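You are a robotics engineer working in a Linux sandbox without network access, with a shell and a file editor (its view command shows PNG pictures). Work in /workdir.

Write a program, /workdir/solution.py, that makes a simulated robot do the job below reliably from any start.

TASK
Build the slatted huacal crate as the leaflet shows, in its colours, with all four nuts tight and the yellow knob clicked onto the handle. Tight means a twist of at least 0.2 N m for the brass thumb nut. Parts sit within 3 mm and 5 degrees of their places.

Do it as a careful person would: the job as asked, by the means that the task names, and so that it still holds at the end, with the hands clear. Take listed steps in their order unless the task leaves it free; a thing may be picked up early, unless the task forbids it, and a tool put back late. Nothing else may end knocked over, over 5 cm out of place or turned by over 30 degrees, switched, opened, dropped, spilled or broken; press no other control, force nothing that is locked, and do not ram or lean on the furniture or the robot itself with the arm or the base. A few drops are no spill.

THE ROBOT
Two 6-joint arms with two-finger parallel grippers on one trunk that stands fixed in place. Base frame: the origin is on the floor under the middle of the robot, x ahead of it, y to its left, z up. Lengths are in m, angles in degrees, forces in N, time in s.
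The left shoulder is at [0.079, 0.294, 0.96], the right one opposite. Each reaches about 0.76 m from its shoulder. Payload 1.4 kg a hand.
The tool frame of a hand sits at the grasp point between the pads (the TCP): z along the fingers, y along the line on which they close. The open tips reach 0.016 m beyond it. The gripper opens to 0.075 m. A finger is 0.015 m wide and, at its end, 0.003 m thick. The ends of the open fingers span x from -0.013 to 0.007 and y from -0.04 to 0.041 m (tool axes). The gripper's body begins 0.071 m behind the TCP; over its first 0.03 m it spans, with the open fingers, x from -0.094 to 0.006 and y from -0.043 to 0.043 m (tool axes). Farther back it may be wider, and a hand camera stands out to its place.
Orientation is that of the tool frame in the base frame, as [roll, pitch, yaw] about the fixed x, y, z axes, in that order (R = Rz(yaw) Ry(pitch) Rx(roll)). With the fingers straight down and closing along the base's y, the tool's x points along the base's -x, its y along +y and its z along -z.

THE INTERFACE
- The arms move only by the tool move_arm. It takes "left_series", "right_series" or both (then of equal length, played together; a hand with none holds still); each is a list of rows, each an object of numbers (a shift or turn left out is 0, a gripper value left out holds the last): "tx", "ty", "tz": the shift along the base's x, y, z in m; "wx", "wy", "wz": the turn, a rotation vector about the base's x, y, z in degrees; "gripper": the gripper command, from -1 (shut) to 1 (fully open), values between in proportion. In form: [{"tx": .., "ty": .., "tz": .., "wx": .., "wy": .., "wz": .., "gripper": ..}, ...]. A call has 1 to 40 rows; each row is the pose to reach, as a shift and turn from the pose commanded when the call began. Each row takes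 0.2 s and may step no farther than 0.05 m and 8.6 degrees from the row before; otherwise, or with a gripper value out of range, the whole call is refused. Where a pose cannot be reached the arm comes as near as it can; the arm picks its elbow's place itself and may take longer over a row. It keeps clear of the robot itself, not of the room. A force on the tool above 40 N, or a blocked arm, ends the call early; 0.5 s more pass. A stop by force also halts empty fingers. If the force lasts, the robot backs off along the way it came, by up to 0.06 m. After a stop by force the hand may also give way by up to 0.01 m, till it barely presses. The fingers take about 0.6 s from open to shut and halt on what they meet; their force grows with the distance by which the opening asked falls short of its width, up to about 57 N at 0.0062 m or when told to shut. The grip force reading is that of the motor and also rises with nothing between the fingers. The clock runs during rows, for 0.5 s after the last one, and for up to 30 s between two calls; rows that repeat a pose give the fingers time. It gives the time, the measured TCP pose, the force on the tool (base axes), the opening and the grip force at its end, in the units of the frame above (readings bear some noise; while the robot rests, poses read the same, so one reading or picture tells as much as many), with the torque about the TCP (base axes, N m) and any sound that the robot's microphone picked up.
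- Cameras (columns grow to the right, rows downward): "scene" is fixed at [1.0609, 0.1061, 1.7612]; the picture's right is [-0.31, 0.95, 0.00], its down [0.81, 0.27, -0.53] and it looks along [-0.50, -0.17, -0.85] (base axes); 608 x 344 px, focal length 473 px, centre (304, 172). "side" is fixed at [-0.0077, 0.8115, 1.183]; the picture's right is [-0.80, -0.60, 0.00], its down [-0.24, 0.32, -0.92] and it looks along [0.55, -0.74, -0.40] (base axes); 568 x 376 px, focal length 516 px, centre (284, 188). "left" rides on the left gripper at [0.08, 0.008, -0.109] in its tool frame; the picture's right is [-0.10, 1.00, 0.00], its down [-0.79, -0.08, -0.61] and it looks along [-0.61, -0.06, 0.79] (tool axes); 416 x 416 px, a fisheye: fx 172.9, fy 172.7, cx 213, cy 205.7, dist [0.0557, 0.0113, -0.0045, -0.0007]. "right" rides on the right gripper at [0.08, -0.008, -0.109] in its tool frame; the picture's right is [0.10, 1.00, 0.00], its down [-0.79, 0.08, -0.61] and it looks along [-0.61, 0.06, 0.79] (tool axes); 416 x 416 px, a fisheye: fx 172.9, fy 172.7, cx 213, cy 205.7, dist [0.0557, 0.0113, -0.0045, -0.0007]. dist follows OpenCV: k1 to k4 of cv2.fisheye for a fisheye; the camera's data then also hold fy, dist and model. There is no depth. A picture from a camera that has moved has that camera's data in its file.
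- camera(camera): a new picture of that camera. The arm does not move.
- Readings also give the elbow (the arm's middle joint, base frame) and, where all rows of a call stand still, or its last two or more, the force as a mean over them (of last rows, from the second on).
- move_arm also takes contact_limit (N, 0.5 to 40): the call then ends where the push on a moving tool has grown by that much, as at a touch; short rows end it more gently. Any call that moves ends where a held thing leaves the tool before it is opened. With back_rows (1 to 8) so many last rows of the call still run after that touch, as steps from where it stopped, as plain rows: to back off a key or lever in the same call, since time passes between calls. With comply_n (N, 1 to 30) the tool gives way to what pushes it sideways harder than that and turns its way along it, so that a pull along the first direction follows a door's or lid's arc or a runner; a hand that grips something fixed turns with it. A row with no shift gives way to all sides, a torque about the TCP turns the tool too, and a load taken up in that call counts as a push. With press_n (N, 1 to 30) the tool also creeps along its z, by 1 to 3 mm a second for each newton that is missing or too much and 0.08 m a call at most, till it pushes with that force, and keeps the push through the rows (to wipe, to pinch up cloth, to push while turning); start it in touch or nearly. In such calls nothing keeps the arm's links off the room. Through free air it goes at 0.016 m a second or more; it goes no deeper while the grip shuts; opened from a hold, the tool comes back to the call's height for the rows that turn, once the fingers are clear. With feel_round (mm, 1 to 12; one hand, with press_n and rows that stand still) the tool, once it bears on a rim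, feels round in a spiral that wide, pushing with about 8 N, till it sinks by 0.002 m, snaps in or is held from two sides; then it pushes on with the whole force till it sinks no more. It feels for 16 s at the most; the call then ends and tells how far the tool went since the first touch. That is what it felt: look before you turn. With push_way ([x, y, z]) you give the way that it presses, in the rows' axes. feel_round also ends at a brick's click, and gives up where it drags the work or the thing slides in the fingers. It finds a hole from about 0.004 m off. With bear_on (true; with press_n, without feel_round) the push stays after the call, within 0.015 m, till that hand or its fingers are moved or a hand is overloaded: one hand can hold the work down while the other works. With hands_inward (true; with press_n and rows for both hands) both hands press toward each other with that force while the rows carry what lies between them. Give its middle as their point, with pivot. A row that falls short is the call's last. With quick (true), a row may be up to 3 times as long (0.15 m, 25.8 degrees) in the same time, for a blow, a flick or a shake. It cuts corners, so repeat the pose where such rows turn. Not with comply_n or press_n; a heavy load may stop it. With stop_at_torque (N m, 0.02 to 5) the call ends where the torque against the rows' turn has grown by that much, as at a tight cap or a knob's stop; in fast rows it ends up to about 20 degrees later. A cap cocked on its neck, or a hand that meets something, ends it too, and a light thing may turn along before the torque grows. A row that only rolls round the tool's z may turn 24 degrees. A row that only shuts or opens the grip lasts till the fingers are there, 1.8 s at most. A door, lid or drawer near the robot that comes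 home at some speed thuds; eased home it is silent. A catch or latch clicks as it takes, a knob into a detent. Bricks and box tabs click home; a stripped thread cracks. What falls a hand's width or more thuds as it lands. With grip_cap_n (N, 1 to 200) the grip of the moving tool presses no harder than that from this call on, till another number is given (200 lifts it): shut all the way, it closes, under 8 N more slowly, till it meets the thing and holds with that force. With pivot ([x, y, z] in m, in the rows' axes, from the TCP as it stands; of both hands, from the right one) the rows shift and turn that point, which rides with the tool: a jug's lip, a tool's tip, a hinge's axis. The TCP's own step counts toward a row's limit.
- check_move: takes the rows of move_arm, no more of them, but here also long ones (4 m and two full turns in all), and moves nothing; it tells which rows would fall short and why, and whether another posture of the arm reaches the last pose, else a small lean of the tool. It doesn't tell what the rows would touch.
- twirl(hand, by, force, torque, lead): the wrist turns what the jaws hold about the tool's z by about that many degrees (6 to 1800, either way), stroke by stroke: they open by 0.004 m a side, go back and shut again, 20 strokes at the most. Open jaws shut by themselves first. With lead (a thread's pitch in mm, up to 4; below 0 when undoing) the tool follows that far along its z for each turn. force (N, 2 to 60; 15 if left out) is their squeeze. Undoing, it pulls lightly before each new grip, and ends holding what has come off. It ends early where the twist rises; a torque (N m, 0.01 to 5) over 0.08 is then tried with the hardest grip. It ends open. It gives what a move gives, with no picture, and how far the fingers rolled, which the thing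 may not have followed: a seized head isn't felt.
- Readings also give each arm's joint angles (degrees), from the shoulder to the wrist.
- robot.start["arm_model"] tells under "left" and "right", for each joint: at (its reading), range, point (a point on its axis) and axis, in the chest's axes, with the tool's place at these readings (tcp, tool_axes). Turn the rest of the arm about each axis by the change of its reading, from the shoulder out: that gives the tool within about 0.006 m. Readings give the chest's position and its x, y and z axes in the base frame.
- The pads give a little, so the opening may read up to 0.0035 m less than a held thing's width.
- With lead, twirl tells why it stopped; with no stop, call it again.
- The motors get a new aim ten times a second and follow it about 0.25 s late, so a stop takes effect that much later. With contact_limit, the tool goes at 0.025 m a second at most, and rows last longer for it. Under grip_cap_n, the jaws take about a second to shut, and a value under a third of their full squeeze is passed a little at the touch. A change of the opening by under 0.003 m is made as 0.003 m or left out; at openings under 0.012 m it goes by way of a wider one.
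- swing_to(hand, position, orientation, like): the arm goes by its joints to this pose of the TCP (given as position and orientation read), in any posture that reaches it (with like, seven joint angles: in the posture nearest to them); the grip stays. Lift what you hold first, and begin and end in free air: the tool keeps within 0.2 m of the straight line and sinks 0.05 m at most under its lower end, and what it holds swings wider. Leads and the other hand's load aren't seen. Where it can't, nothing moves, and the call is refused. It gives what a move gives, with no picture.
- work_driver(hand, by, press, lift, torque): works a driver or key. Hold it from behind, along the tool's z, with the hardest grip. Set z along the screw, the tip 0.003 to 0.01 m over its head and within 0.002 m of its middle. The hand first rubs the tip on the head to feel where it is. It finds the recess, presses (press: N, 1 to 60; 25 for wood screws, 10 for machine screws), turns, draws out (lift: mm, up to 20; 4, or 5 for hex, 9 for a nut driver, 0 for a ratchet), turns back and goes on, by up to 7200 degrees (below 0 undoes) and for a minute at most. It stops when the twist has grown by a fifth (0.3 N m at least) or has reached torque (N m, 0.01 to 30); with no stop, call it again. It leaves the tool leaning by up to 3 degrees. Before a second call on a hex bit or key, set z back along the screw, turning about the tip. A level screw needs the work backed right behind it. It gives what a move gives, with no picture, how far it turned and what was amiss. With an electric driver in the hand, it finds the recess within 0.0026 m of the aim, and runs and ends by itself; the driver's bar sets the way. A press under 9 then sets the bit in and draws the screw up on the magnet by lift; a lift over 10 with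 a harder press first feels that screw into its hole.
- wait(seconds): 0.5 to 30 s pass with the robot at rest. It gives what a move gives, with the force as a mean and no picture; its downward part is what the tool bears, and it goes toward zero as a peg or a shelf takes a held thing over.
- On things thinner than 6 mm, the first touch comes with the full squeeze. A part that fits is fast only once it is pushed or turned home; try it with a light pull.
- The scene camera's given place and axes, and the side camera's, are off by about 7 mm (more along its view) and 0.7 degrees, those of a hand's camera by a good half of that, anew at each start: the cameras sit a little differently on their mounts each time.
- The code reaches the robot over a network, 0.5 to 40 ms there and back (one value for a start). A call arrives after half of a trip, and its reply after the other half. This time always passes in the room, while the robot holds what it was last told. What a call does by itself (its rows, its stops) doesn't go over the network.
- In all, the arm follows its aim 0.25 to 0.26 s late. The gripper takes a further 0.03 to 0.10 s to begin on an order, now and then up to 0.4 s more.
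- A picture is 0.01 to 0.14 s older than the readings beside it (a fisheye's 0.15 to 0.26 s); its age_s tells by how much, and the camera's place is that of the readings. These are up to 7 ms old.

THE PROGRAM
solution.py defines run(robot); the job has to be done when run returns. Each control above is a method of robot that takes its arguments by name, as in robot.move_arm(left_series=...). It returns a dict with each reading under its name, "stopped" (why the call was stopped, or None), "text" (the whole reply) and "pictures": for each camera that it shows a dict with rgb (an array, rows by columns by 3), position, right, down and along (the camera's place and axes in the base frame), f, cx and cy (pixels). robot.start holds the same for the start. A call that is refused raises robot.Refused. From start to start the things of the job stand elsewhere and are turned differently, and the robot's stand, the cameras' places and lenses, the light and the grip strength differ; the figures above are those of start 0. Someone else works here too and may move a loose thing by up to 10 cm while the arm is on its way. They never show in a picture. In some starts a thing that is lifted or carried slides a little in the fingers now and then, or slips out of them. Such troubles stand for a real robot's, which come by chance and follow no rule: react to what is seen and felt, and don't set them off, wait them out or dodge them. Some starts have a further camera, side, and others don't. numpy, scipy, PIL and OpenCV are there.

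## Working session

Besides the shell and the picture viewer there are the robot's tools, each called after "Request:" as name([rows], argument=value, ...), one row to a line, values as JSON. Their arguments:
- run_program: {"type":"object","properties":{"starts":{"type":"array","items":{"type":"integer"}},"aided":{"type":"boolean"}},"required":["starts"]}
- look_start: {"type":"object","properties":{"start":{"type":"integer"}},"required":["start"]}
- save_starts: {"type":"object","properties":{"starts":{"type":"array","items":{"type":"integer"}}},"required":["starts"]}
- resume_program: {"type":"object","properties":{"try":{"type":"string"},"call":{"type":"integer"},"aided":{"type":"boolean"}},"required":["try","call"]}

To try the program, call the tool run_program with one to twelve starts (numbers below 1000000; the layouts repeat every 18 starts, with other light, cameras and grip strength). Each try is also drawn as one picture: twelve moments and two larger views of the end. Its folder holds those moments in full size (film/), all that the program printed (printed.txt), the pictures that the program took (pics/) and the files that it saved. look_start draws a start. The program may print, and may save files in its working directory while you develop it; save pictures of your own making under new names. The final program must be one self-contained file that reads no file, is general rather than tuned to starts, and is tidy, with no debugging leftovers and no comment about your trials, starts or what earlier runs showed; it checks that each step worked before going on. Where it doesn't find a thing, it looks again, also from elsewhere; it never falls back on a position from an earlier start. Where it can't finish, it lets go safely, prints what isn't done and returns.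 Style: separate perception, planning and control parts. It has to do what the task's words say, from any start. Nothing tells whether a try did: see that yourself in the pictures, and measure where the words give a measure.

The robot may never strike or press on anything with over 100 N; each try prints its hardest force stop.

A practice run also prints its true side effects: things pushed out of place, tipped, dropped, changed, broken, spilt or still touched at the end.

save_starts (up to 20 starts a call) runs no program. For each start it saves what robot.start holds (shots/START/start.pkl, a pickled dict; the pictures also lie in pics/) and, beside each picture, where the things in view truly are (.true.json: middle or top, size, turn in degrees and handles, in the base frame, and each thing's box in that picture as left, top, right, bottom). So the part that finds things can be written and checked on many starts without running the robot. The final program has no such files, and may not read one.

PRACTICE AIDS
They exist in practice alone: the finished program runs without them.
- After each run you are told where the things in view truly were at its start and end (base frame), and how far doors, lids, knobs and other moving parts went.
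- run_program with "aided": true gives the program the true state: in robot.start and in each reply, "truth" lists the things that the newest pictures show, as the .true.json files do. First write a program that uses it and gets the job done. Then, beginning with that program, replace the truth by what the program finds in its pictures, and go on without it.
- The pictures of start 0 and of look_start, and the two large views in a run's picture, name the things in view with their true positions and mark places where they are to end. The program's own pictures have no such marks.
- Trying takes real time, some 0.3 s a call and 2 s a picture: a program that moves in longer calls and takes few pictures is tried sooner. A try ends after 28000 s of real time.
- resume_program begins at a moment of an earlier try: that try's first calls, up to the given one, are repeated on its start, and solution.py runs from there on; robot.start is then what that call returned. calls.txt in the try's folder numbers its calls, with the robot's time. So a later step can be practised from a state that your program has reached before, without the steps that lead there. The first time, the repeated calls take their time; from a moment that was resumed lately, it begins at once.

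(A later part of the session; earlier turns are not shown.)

```bash
cd /workdir; cat src/a_geometry.py src/c_parts.py src/d_vision.py
```

```text
import contextlib
import functools
import itertools
import math

import cv2
import numpy as np
from numpy.linalg import inv, norm
from scipy.linalg import block_diag
from scipy.optimize import least_squares
from scipy.spatial.transform import Rotation

# --------------------------------------------------------------------------------------
# Geometry
# --------------------------------------------------------------------------------------

UP = np.array([0.0, 0.0, 1.0])


def unit(v):
    v = np.asarray(v, float)
    return v / (norm(v, axis=-1, keepdims=True) + 1e-12)


def rot(vector):
    """Rotation matrix of a rotation vector (radians)."""
    return cv2.Rodrigues(np.asarray(vector, float).reshape(3, 1))[0]


def rotvec(matrix):
    R = matrix[:3, :3]
    axis = np.array([R[2, 1] - R[1, 2], R[0, 2] - R[2, 0], R[1, 0] - R[0, 1]]) / 2
    sine, cosine = math.sqrt(axis @ axis), (R.trace() - 1) / 2
    return axis * math.atan2(sine, cosine) / (sine + 1e-15) if cosine > -0.9 else Rotation.from_matrix(R).as_rotvec()


def rot_x(a):
    return rot([a, 0.0, 0.0])


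def rot_y(a):
    return rot([0.0, a, 0.0])


def rot_z(a):
    return rot([0.0, 0.0, a])


def pose(position=(0.0, 0.0, 0.0), rotation=None):
    T = np.eye(4)
    T[:3, 3] = position
    if rotation is not None:
        T[:3, :3] = rotation
    return T


def apply(T, points):
    return np.asarray(points, float) @ T[:3, :3].T + T[:3, 3]


def shifted(T, shift):
    return pose(T[:3, 3] + shift, T[:3, :3])


def difference(A, B):
    """Shift and rotation vector, in the parent's axes, that take pose A to pose B."""
    return np.r_[B[:3, 3] - A[:3, 3], rotvec(B[:3, :3] @ A[:3, :3].T)]


def displaced(T, step):
    return pose(T[:3, 3] + step[:3], rot(step[3:]) @ T[:3, :3])


def line(A, B, distance, angle):
    """Evenly spaced poses after A up to B, no step longer than the distance or the angle."""
    step = difference(A, B)
    n = max(1, math.ceil(max(norm(step[:3]) / distance, norm(step[3:]) / angle)))
    return np.array([displaced(A, step * k / n) for k in range(1, n + 1)])


def yaw_of(T):
    return math.atan2(T[1, 0], T[0, 0])


def wrap(angle, period=2 * math.pi):
    return (angle + period / 2) % period - period / 2


def placed(states, points):
    """Where points of a thing lie in each of its states (x, y, yaw)."""
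    z = (points[:, 0] + 1j * points[:, 1]) * np.exp(1j * states[..., 2:]) + states[..., :1] + 1j * states[..., 1:2]
    return np.stack([z.real, z.imag], -1)


def hand_rotation(heading, lean=0.0, bank=0.0):
    """Fingers down, camera behind; they lean forward along the heading and bank to its left."""
    return rot_z(heading) @ rot_x(bank) @ rot_y(-lean) @ np.diag([-1.0, 1.0, -1.0])


def hand_pose(position, heading, lean=0.0):
    """The same with a position, and the angles in degrees."""
    return pose(position, hand_rotation(math.radians(heading), math.radians(lean)))

# --------------------------------------------------------------------------------------
# The parts of the kit
# --------------------------------------------------------------------------------------

COLOUR = {'table': (105, 138, 130), 'wood': (213, 188, 129), 'red': (198, 73, 71), 'white': (246, 254, 242),
          'green': (88, 170, 92), 'blue': (55, 92, 154), 'steel': (120, 125, 115), 'thread': (190, 195, 195),
          'brass': (140, 118, 38), 'yellow': (210, 190, 45), 'rod': (144, 103, 69)}

TABLE_Z = 0.74
SLAT_W, SLAT_H = 0.022, 0.014
POST_X, POST_Y, POST_R, POST_TOP, THREAD = 0.095, 0.062, 0.004, 0.127, 0.013
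HOLE_R, SLAT_END = 0.0047, 0.013
DECK_TOP, DECK_H, DECK_RIM, PLANK_GAP = 0.016, 0.008, 0.011, 0.002
LUG_W, LUG_T, LUG_TOP, EYE_Z, EYE_R = 0.034, 0.014, 0.066, 0.05, 0.0068
NUT_R, NUT_H, NUT_HEAD, NUT_COLLAR_R, NUT_BORE = 0.013, 0.013, 0.008, 0.007, 0.004
PITCH, NUT_TRAVEL = 0.00125, 0.007
KNOB_R, KNOB_H, KNOB_CAP_R, KNOB_CAP_H = 0.0118, 0.0145, 0.009, 0.003
ROD_R, ROD_L, HEAD_R, HEAD_L, ROD_Z = 0.006, 0.232, 0.012, 0.016, 0.0173
ROD_TIP, ROD_END = np.array([(ROD_L / 2, 0, ROD_Z), (-ROD_L / 2, 0, ROD_Z)])
REST_L, REST_W, REST_H, REST_BLOCK, REST_TOP = 0.156, 0.04, 0.004, 0.016, 0.018

KIT = {'floor': 1, 'short': 6, 'red': 2, 'white': 2, 'green': 2, 'blue': 2, 'nut': 4, 'rod': 1, 'knob': 1, 'rest': 1}
LAYERS = ('short', 'red', 'short', 'white', 'short', 'green', 'blue')
ROUND = ('nut', 'knob')
EYE_HEIGHT, LUG_FACE = DECK_TOP + (len(LAYERS) - 1) * SLAT_H + EYE_Z, POST_X + LUG_T / 2
EDGE, HOLE, GROOVE = 0, 1, 2


class Shape:
    """Solids that hide things, and the points on their edges that a camera can follow."""

    def __init__(self):
        self.boxes, self.cylinders, self.holes, self._edges = [], [], [], []

    def line(self, a, b, faces, kind=EDGE, spacing=0.005):
        a, b = np.asarray(a, float), np.asarray(b, float)
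        n = max(1, round(float(norm(b - a)) / spacing))
        for t in (np.arange(n) + 0.5) / n:
            self._edges.append([*(a + t * (b - a)), *unit(b - a), *faces[0], *faces[1], kind])

    def circle(self, centre, axis, radius, kind, count):
        axis = np.asarray(axis, float)
        u = np.roll(np.abs(axis), 1)
        v = np.cross(axis, u)
        for a in (np.arange(count) + 0.5) * 2 * math.pi / count:
            out = u * math.cos(a) + v * math.sin(a)
            self._edges.append([*(centre + radius * out), *np.cross(out, axis), *axis,
                                *(axis if kind == HOLE else out), kind])

    def box(self, centre, size, colour, edges=True):
        centre, half, e = np.asarray(centre, float), np.asarray(size) / 2, np.eye(3)
        self.boxes.append((centre, half, COLOUR[colour]))
        for i, j, k in ((0, 1, 2), (1, 2, 0), (2, 0, 1)) if edges else ():
            for sj, sk in ((1, 1), (1, -1), (-1, 1), (-1, -1)):
                middle = centre + sj * half[j] * e[j] + sk * half[k] * e[k]
                self.line(middle - half[i] * e[i], middle + half[i] * e[i], (sj * e[j], sk * e[k]))

    def cylinder(self, centre, axis, radius, length, colour, rims=(1, -1), spacing=0.005):
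        centre, axis = np.asarray(centre, float), np.asarray(axis, float)
        self.cylinders.append((centre, axis, radius, length / 2, COLOUR[colour], max(2, round(length / spacing))))
        for end in rims:
            self.circle(centre + end * axis * length / 2, end * axis, radius, EDGE, 12 if radius < 0.007 else 24)

    def hole(self, centre, axis, radius):
        self.holes.append((np.asarray(centre, float), np.asarray(axis, float), radius))
        self.circle(np.asarray(centre, float), axis, radius, HOLE, 16)

    def done(self):
        self.edges = np.array(self._edges)
        self.radius = norm(self.edges[:, :3], axis=1).max()
        return self

    def joined(self, other, T):
        """This shape and another one that is set square to it."""
        s, R = Shape(), np.rint(T[:3, :3])
        s.boxes = self.boxes + [(apply(T, c), np.abs(R) @ half, paint) for c, half, paint in other.boxes]
        s.cylinders = self.cylinders + [(apply(T, c), R @ axis, *more) for c, axis, *more in other.cylinders]
        s.holes = self.holes + [(apply(T, c), R @ axis, radius) for c, axis, radius in other.holes]
        s._edges = self._edges + [[*apply(T, e[:3]), *(e[3:12].reshape(3, 3) @ R.T).ravel(), e[12]] for e in other.edges]
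        return s.done()


def slat_shape(half_span, colour, lug=False):
    s = Shape()
    s.box((0, 0, SLAT_H / 2), (2 * (half_span + SLAT_END), SLAT_W, SLAT_H), colour)
    for end in (1, -1):
        s.hole((end * half_span, 0, SLAT_H), UP, HOLE_R)
    if lug:
        s.box((0, 0, (SLAT_H + LUG_TOP) / 2), (LUG_W, LUG_T, LUG_TOP - SLAT_H), colour)
        for face in (1, -1):
            s.hole((0, face * LUG_T / 2, EYE_Z), (0, face, 0), EYE_R)
    return s.done()


def floor_shape():
    s = Shape()
    length, width = 2 * (POST_X + DECK_RIM), 2 * (POST_Y + DECK_RIM)
    s.box((0, 0, DECK_TOP - DECK_H / 2), (length, width, DECK_H), 'wood')
    for k in (-1.5, -0.5, 0.5, 1.5):
        y = k * (width + PLANK_GAP) / 5
        s.line((-length / 2, y, DECK_TOP), (length / 2, y, DECK_TOP), (UP, UP), GROOVE, 0.008)
    shaft = POST_TOP - THREAD - DECK_TOP
    for x in (POST_X, -POST_X):
        for y in (POST_Y, -POST_Y):
            s.cylinder((x, y, DECK_TOP + shaft / 2), UP, POST_R, shaft, 'steel', ())
            s.cylinder((x, y, POST_TOP - THREAD / 2), UP, POST_R, THREAD, 'thread', (), 0.003)
    return s.done()


def nut_shape():
    s = Shape()
    s.cylinder((0, 0, NUT_H - NUT_HEAD / 2), UP, NUT_R, NUT_HEAD, 'brass')
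    s.cylinder((0, 0, (NUT_H - NUT_HEAD) / 2), UP, NUT_COLLAR_R, NUT_H - NUT_HEAD, 'brass', ())
    s.hole((0, 0, NUT_H), UP, NUT_BORE)
    return s.done()


def knob_shape():
    s = Shape()
    s.cylinder((0, 0, KNOB_H / 2), UP, KNOB_R, KNOB_H, 'yellow')
    s.cylinder((0, 0, KNOB_H + KNOB_CAP_H / 2), UP, KNOB_CAP_R, KNOB_CAP_H, 'yellow', ())
    return s.done()


def rod_shape():
    """Along x, the tip ahead."""
    s = Shape()
    s.cylinder((HEAD_L / 2, 0, ROD_Z), (1, 0, 0), ROD_R, ROD_L - HEAD_L, 'rod', (1,))
    s.cylinder(((HEAD_L - ROD_L) / 2, 0, ROD_Z), (1, 0, 0), HEAD_R, HEAD_L, 'rod', spacing=0.003)
    return s.done()


def rest_shape():
    s = Shape()
    s.box((0, 0, REST_H / 2), (REST_L, REST_W, REST_H), 'wood')
    cheek = REST_W / 2 - ROD_R - 0.001
    for x in (1, -1):
        for y in (1, -1):
            s.box((x * (REST_L - REST_BLOCK) / 2, y * (REST_W - cheek) / 2, (REST_H + REST_TOP) / 2),
                  (REST_BLOCK, cheek, REST_TOP - REST_H), 'wood')
    return s.done()


def kit_shapes():
    shapes = {colour: slat_shape(POST_X, colour) for colour in ('red', 'white', 'green')}
    shapes.update(short=slat_shape(POST_Y, 'wood'), blue=slat_shape(POST_Y, 'blue', True), floor=floor_shape(),
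                  nut=nut_shape(), knob=knob_shape(), rod=rod_shape(), rest=rest_shape())
    return shapes


SHAPES = kit_shapes()


def leads(kind):
    """The points of a part that go ahead when it is fitted, and axes whose z points back along its way."""
    if kind == 'rod':
        return ROD_TIP[None], rot_y(-math.pi / 2)
    return np.array([centre * (1, 1, 0) for centre, axis, _ in SHAPES[kind].holes if axis[2]] or [np.zeros(3)]), np.eye(3)


def swung(shift):
    """The change of the rod's pose that shifts its tip so, while its head only follows lengthwise."""
    return pose(ROD_END + shift * (1, 0, 0), rot(np.cross((1, 0, 0), shift) / ROD_L)) @ pose(-ROD_END)


def lead_offsets(body, goal):
    """How far a part's leading points are from where they'd be at a pose: two ways across its way, and back along it."""
    points, axes = leads(body.kind)
    return (apply(inv(goal) @ body.pose, points) - points) @ axes

# --------------------------------------------------------------------------------------
# Perception: cameras and fitting shapes to pictures
# --------------------------------------------------------------------------------------

LUMA = np.array([0.299, 0.587, 0.114], np.float32)


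class View:
    """One picture, its lens, and the camera's pose as given and as found."""

    def __init__(self, picture):
        self.rgb = np.asarray(picture['rgb'], np.float32)
        self.focal = np.array([picture['f'], picture.get('fy', picture['f'])])
        self.centre = np.array([picture['cx'], picture['cy']]) - 0.5
        self.dist = np.asarray(picture['dist']) if picture.get('model') == 'fisheye' else None
        u, _, vt = np.linalg.svd(np.column_stack([picture['right'], picture['down'], picture['along']]))
        self.given = pose(picture['position'], u @ vt)
        self.pose = self.given.copy()
        h, w = self.rgb.shape[:2]
        self.usable = np.zeros((h, w), np.uint8)
        self.usable[3:-3, 3:-3] = 1
        if self.dist is not None:
            v, u = np.mgrid[:h, :w]
            self.usable[np.hypot(u - self.centre[0], v - self.centre[1]) > 0.485 * w] = 0
        self._balance()

    def _balance(self):
        """Take out brightness and colour cast: the table top gets its nominal colour."""
        x, y = np.mgrid[0.25:0.8:0.01, -0.65:0.65:0.01].reshape(2, -1)
        uv = self.pixels(np.column_stack([x, y, np.full(len(x), TABLE_Z)]))
        colours = self.sample(uv)[self.sees(uv)]
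        r, g, b = colours.T
        colours = colours[(g > 1.1 * r) & (b > 0.78 * g) & (b < 1.08 * g) & (g > 45)]
        gain = COLOUR['table'] / np.median(colours, 0) if len(colours) > 30 else np.ones(3)
        self.ceiling = float(252 * gain.min())
        self.rgb = np.minimum(self.rgb * gain.astype(np.float32), self.ceiling)

    def _bend(self, theta):
        return theta * np.polyval(np.r_[self.dist[::-1], 1.0], theta * theta)

    def project(self, p):
        """Pixels of points given in the camera's frame."""
        if self.dist is None:
            return self.centre + self.focal * p[..., :2] / np.maximum(p[..., 2:], 1e-3)
        r = np.hypot(p[..., :1], p[..., 1:2]) + 1e-12
        return self.centre + self.focal * p[..., :2] * (self._bend(np.minimum(np.arctan2(r, p[..., 2:]), 1.5)) / r)

    def pixels(self, points):
        return self.project(apply(inv(self.pose), points))

    def slopes(self, p):
        """Pixels, and how they move with the points (camera's frame)."""
        uv = self.project(p)
        return uv, np.stack([(self.project(p + 1e-5 * e) - uv) / 1e-5 for e in np.eye(3)], -1)

    def rays(self, uv):
        """Directions in the base frame."""
        xy = (np.asarray(uv, float) - self.centre) / self.focal
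        if self.dist is None:
            d = unit(np.concatenate([xy, np.ones_like(xy[..., :1])], -1))
        else:
            r = norm(xy, axis=-1, keepdims=True) + 1e-12
            grid = np.linspace(0, 1.5, 600)
            theta = np.interp(r, self._bend(grid), grid)
            d = np.concatenate([xy / r * np.sin(theta), np.cos(theta)], -1)
        return d @ self.pose[:3, :3].T

    def on_plane(self, uv, z):
        d = self.rays(uv)
        return self.pose[:3, 3] + d * ((z - self.pose[2, 3]) / np.minimum(d[..., 2:], -1e-3))

    def sees(self, uv):
        h, w = self.usable.shape
        ij = np.rint(uv).astype(int)
        return self.usable[np.clip(ij[..., 1], 0, h - 1), np.clip(ij[..., 0], 0, w - 1)] > 0

    def sample(self, uv, image=None):
        image = self.rgb if image is None else image
        if not uv.size:
            return np.zeros(uv.shape[:-1] + image.shape[2:], np.float32)
        grid = np.asarray(uv, np.float32).reshape(uv.shape[0], -1, 2)
        values = cv2.remap(image, grid, None, cv2.INTER_LINEAR, borderMode=cv2.BORDER_REPLICATE)
        return values.reshape(uv.shape[:-1] + image.shape[2:])


class Body:
    """A part and where it is believed to be. Its freedoms are given in its own axes."""

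    def __init__(self, kind, T, shape=None):
        self.kind, self.shape, self.pose = kind, shape or SHAPES[kind], T
        self.doubt, self.parts = np.zeros(6), []

    def may_slide(self, distance, angle):
        self.doubt = np.array([distance, distance, 0.0, 0.0, 0.0, 0.0 if self.kind in ROUND else angle])
        return self

    @property
    def position(self):
        return self.pose[:3, 3]


def cast(origin, rays, bodies):
    """What each ray meets first: distance, a number for the face, the colour expected, the body."""
    n = len(rays)
    depth = (TABLE_Z - origin[2]) / np.minimum(rays[:, 2], -1e-3)
    face, owner = np.zeros(n, int), np.full(n, -1)
    colour = np.tile(np.array(COLOUR['table'], float), (n, 1))
    number = 0
    for index, body in enumerate(bodies):
        R, towards = body.pose[:3, :3], body.position - origin
        near = np.flatnonzero(towards @ towards - np.maximum(rays @ towards, 0) ** 2 < (body.shape.radius + 0.003) ** 2)
        if not len(near):
            continue
        o, d = -towards @ R, rays[near] @ R
        d[d == 0] = 1e-9

        def enter(hit, t, normal, side, paint):
            hit = hit & (t > 0) & (t < depth[near])
            i = near[hit]
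            depth[i], face[i], owner[i] = t[hit], number + side[hit], index
            colour[i] = np.outer(0.55 + 0.45 * np.maximum(normal[hit] @ R[2], 0), paint)

        for centre, half, paint in body.shape.boxes:
            middle, spread = (centre - o) / d, half / np.abs(d)
            side = (middle - spread).argmax(1)
            t = (middle - spread).max(1)
            number += 4
            enter(t < (middle + spread).min(1), t, -np.eye(3)[side] * np.sign(d), side, paint)
        for centre, axis, radius, half, paint, _ in body.shape.cylinders:
            oa, da = (o - centre) @ axis, d @ axis
            op, dp = o - centre - oa * axis, d - np.outer(da, axis)
            a, b = 1 - da * da + 1e-12, dp @ op
            square = b * b - a * (op @ op - radius ** 2)
            root = np.sqrt(np.maximum(square, 0))
            wall, cap = (-b - root) / a, -oa / da - half / np.abs(da)
            t, side = np.maximum(wall, cap), (cap > wall).astype(int)
            normal = np.where(side[:, None], -np.outer(np.sign(da), axis), (op + t[:, None] * dp) / radius)
            number += 4
            enter((square > 0) & (t < np.minimum((root - b) / a, -oa / da + half / np.abs(da))), t, normal, side, paint)
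        for centre, axis, radius in body.shape.holes:
            offset = o + depth[near, None] * d - centre
            i = near[(owner[near] == index) & (np.abs(offset @ axis) < 1e-4) & ((offset ** 2).sum(1) < radius ** 2)]
            number += 1
            face[i] = -number
            colour[i] *= 0.25
    return depth, face, colour, owner


def edge_points(body, eye):
    """Points (body's frame), tangents and kinds of the edges that face a camera at eye."""
    eye = apply(inv(body.pose), eye)
    e = body.shape.edges
    sight = unit(eye - e[:, :3])
    facing = np.maximum((sight * e[:, 6:9]).sum(1), (sight * e[:, 9:12]).sum(1))
    e = e[facing > np.where(e[:, 12] == EDGE, 0.05, 0.25)]
    points, tangents, kinds = [e[:, :3]], [e[:, 3:6]], [e[:, 12]]
    for centre, axis, radius, half, _, count in body.shape.cylinders:
        out = eye - centre - ((eye - centre) @ axis) * axis
        c = radius / norm(out)
        if c < 0.8:
            along = centre + np.outer((2 * np.arange(count) + 1 - count) * half / count, axis)
            for side in (1, -1):
                points.append(along + radius * (c * unit(out) + side * math.sqrt(1 - c * c) * np.cross(axis, unit(out))))
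                tangents.append(np.tile(axis, (count, 1)))
                kinds.append(np.full(count, EDGE))
    return np.vstack(points), np.vstack(tangents), np.concatenate(kinds).astype(int)


class Edges:
    """The edge points of some bodies that one view should show, and where it does show them."""

    def __init__(self, view, bodies, others=()):
        self.view, self.bodies = view, bodies
        eye = view.pose[:3, 3]
        parts = [edge_points(b, eye) for b in bodies]
        self.owner = np.concatenate([np.full(len(p[0]), i) for i, p in enumerate(parts)])
        self.local, self.tangent, self.kind = (np.concatenate([p[k] for p in parts]) for k in range(3))
        self._keep(view.sees(view.pixels(self.points())))
        uv, normal = self._in_picture()
        probes = uv[:, None] + np.array([0, -0.7, 0.7, -2.8, 2.8])[:, None] * normal[:, None]
        depth, face, colour, owner = cast(eye, view.rays(probes).reshape(-1, 3), list(bodies) + list(others))
        depth, face, colour, owner = depth.reshape(-1, 5), face.reshape(-1, 5), colour.reshape(-1, 5, 3), owner.reshape(-1, 5)
        self.outer = owner[:, 1] != owner[:, 2]
        self.before, self.after = np.minimum(colour[:, 1], view.ceiling), np.minimum(colour[:, 2], view.ceiling)
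        crowded = (face[:, 1] != face[:, 3]) | (face[:, 2] != face[:, 4])
        self.weight = np.where(self.kind == HOLE, 1.5, np.where(crowded, 0.35, 1.0))
        sight = self.points() - eye
        slant = np.maximum(norm(np.cross(unit(sight), self._turned(self.tangent)), axis=1, keepdims=True), 0.2)
        hidden = ((norm(sight, axis=1, keepdims=True) - depth[:, :3]) * slant > (0.0015, 0.008, 0.008)).any(1)
        plain = (norm(self.after - self.before, axis=1) > 25) | (self.kind == GROOVE)
        self._keep(plain & ~hidden & view.sees(probes[:, 3]) & view.sees(probes[:, 4]))

    def _keep(self, chosen):
        for name in ('owner', 'local', 'tangent', 'kind', 'before', 'after', 'weight', 'outer'):
            if hasattr(self, name):
                setattr(self, name, getattr(self, name)[chosen])

    def _turned(self, vectors):
        return np.einsum('nij,nj->ni', np.array([b.pose[:3, :3] for b in self.bodies])[self.owner], vectors)

    def points(self):
        return self._turned(self.local) + np.array([b.position for b in self.bodies])[self.owner]

    def _in_picture(self):
        points = self.points()
        uv = self.view.pixels(points)
        along = unit(self.view.pixels(points + 1e-4 * self._turned(self.tangent)) - uv)
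        return uv, along[:, ::-1] * (-1, 1)

    def search(self, reach):
        """Look up to reach pixels to each side of every point for the expected change of colour."""
        uv, self.normal = self._in_picture()
        self.target, self.found = uv, np.zeros(len(uv), bool)
        if not len(uv):
            return
        offsets = np.arange(-math.ceil(reach) - 2.5, math.ceil(reach) + 2.6, 0.5)
        line = uv[:, None] + offsets[:, None] * self.normal[:, None]
        aside = 0.7 * (self.normal[:, ::-1] * (1, -1))[:, None]
        profile = sum(self.view.sample(line + k * aside) for k in (-1, 0, 1)) / 3
        change = self.after - self.before
        size = norm(change, axis=1, keepdims=True) + 1e-6
        step = profile[:, 5:-3] - profile[:, 3:-5] + 0.5 * (profile[:, 6:-2] - profile[:, 2:-6])
        response = (step * (change / size)[:, None]).sum(2) / (1.2 * size)
        luma = profile @ LUMA
        valley = (np.minimum(luma[:, :-8] + luma[:, 1:-7], luma[:, 8:] + luma[:, 7:-1]) / 2
                  - (luma[:, 3:-5] + 2 * luma[:, 4:-4] + luma[:, 5:-3]) / 4)
        groove = self.kind == GROOVE
        response[groove] = valley[groove] / 60
        offsets = offsets[5:-5]
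        middle = response[:, 1:-1]
        peak = (middle >= response[:, :-2]) & (middle > response[:, 2:]) & self.view.sees(line[:, 5:-5])
        score = np.where(peak & (middle > 0.2), np.minimum(middle, 1.0) * np.exp(-0.7 * (offsets / reach) ** 2), 0)
        best, rows = score.argmax(1), np.arange(len(uv))
        a, b, c = (response[rows, best + k] for k in range(3))
        shift = offsets[best] + 0.25 * (a - c) / np.minimum(a - 2 * b + c, -1e-6)
        self.found = score[rows, best] > 0
        self.target = uv + np.where(self.found, shift, 0)[:, None] * self.normal

    def equations(self):
        """Misfits in pixels, and their slopes by the camera's and the owner's own six freedoms."""
        view, T = self.view, self.view.pose
        p = apply(inv(T), self.points())
        uv, slopes = view.slopes(p)
        g = np.einsum('ni,nij->nj', self.normal, slopes)
        turns = np.array([b.pose[:3, :3] for b in self.bodies])[self.owner]
        h = np.einsum('nj,nji->ni', g @ T[:3, :3].T, turns)
        misfit = ((uv - self.target) * self.normal).sum(1)
        return misfit, np.hstack([-g, np.cross(g, p), h, np.cross(self.local, h)])

    def agreement(self, tolerance=1.0):
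        """For each body: how many of its points fit, and how many should be seen."""
        good = self.found & (np.abs(self.equations()[0]) < tolerance)
        return (np.bincount(self.owner, good, len(self.bodies)), np.bincount(self.owner, None, len(self.bodies)))


class Outline(Edges):
    """Only the outline: brass in the shade of the hand shows nothing within it."""

    def __init__(self, view, bodies, others=()):
        super().__init__(view, bodies, others)
        self._keep(self.outer)


def own_step(A, B):
    """The step in A's own axes that takes it to B."""
    return difference(np.eye(4), inv(A) @ B)


def fit_views(views, shown, camera_spread, reaches, others=(), edge_type=Edges):
    """Move the cameras (within their covariance) and the bodies (within their doubts) till the edges meet the pictures."""
    bodies = list(dict.fromkeys(body for group in shown for body in group))
    movers = list(views) + bodies
    priors = [m.pose.copy() for m in movers]
    spread = block_diag(camera_spread, *(np.diag(b.doubt ** 2) for b in bodies))
    free = np.flatnonzero(np.diag(spread) > 0)
    stiffness = np.linalg.inv(spread[np.ix_(free, free)])
    for round_, reach in enumerate(reaches):
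        if round_ in (0, len(reaches) - 2):
            edges = [edge_type(view, group, others) for view, group in zip(views, shown)]
        for e in edges:
            e.search(reach)
        for scale in (0.6 * reach, 0.35 * reach, 0.3 * reach):
            information, pull = np.zeros_like(spread), np.zeros(len(spread))
            for k, e in enumerate(edges):
                misfit, slopes = e.equations()
                weight = e.found * e.weight / (1 + (misfit / scale) ** 2) ** 2 / 0.7 ** 2
                for i, body in enumerate(e.bodies):
                    own = e.owner == i
                    at = (6 * np.array([[k], [movers.index(body)]]) + np.arange(6)).ravel()
                    information[np.ix_(at, at)] += slopes[own].T @ (slopes[own] * weight[own, None])
                    pull[at] += slopes[own].T @ (weight * misfit)[own]
            strayed = np.concatenate([own_step(p, m.pose) for p, m in zip(priors, movers)])[free]
            step = np.zeros(len(spread))
            step[free] = -np.linalg.solve(information[np.ix_(free, free)] + stiffness, pull[free] + stiffness @ strayed)
            for mover, s in zip(movers, step.reshape(-1, 6)):
                mover.pose = mover.pose @ pose(s[:3], rot(s[3:]))
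    return edges


def fit(view, bodies, camera_doubt=(0, 0), reaches=(5, 3, 2, 1.5), others=(), edge_type=Edges):
    """The same for one view, whose camera is in doubt by a distance and an angle."""
    return fit_views([view], [bodies], np.diag(np.repeat(camera_doubt, 3) ** 2.0), reaches, others, edge_type)[0]


# --------------------------------------------------------------------------------------
# Perception: the hand in its own camera
# --------------------------------------------------------------------------------------

# A finger's outline (mm, from its pad): down its back, round the tip, up its inner edge.
FINGER_OUTLINE = np.array([(7.9, 19.0, -44.9), (8.0, 11.0, -26.3), (7.8, 6.3, -14.4), (7.6, 2.8, 6.2), (7.7, 1.7, 11.2),
                           (6.3, 0.8, 14.0), (4.3, 0.3, 15.1), (-5.0, 0.1, 14.8), (-18.0, -0.1, -1.3),
                           (-55.9, 2.4, -44.2)]) / 1000
FINGER_ROOT = np.array([(-90, 2, -62), (8, 3, -66), (9, 23.5, -66), (9, 23.5, -56)]) / 1000


def fingers(points, opening):
    """The points of one finger, on both fingers."""
    return [(points + (0, opening / 2, 0)) * (1, side, 1) for side in (1, -1)]


class Silhouette(Edges):
    """An outline that nothing hides, dark on one side of its way and light on the other."""

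    def __init__(self, view, bodies, others=()):
        self.view, self.bodies = view, bodies
        edges = bodies[0].shape.edges
        self.local, self.tangent, self.kind = edges[:, :3], edges[:, 3:6], edges[:, 12].astype(int)
        self.owner, self.weight = np.zeros(len(edges), int), np.ones(len(edges))
        self.before, self.after = np.full((len(edges), 3), 45.0), np.full((len(edges), 3), 95.0)


def outlined(T, outlines):
    shape = Shape()
    for outline in outlines:
        for a, b in zip(outline, outline[1:]):
            shape.line(a, b, (UP, UP), spacing=0.0015)
    return Body('outline', T, shape.done())


def camera_mount(view, tool, opening):
    """The camera's true pose on the hand, from where its picture shows the open fingers."""
    one, other = fingers(FINGER_OUTLINE, opening)
    fit(view, [outlined(tool, [one, other[::-1]])], (0.003, 0.005), (9, 7, 5, 3, 2, 1.5), edge_type=Silhouette)
    return inv(tool) @ view.pose


def tip_shift(view, rod):
    """How far the held rod's tip is from where it is thought to be, by its round end against the dark lug."""
    expected = rod.pose @ pose(ROD_TIP)
    tip = outlined(expected, [[ROD_R * rot_x(a)[:, 2] for a in np.radians(np.arange(-110, 111, 10))]])
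    tip.doubt[1:3] = 0.004
    matched, shown = fit(view, [tip], reaches=(4, 2.5, 1.5, 1.5), edge_type=Silhouette).agreement()
    log('      tip', (own_step(expected, tip.pose)[[2, 1]] * 1e3).round(1), matched, shown)  # dev
    return own_step(expected, tip.pose)[:3] * (matched[0] > 0.8 * shown[0])


def hide_gripper(view, tool, opening):
    """Mark the part of a hand camera's picture that the gripper covers."""
    mask = np.zeros_like(view.usable)
    palm = [(0.008, y, -0.054) for y in np.linspace(-0.045, 0.045, 7)] + [(0.03, 0.07, -0.16), (0.03, -0.07, -0.16)]
    for outline in fingers(np.vstack([FINGER_OUTLINE, FINGER_ROOT]), opening) + [np.array(palm)]:
        cv2.fillPoly(mask, [np.rint(view.pixels(apply(tool, outline))).astype(np.int32)], 1)
    view.usable[cv2.dilate(mask, np.ones((5, 5))) > 0] = 0
```

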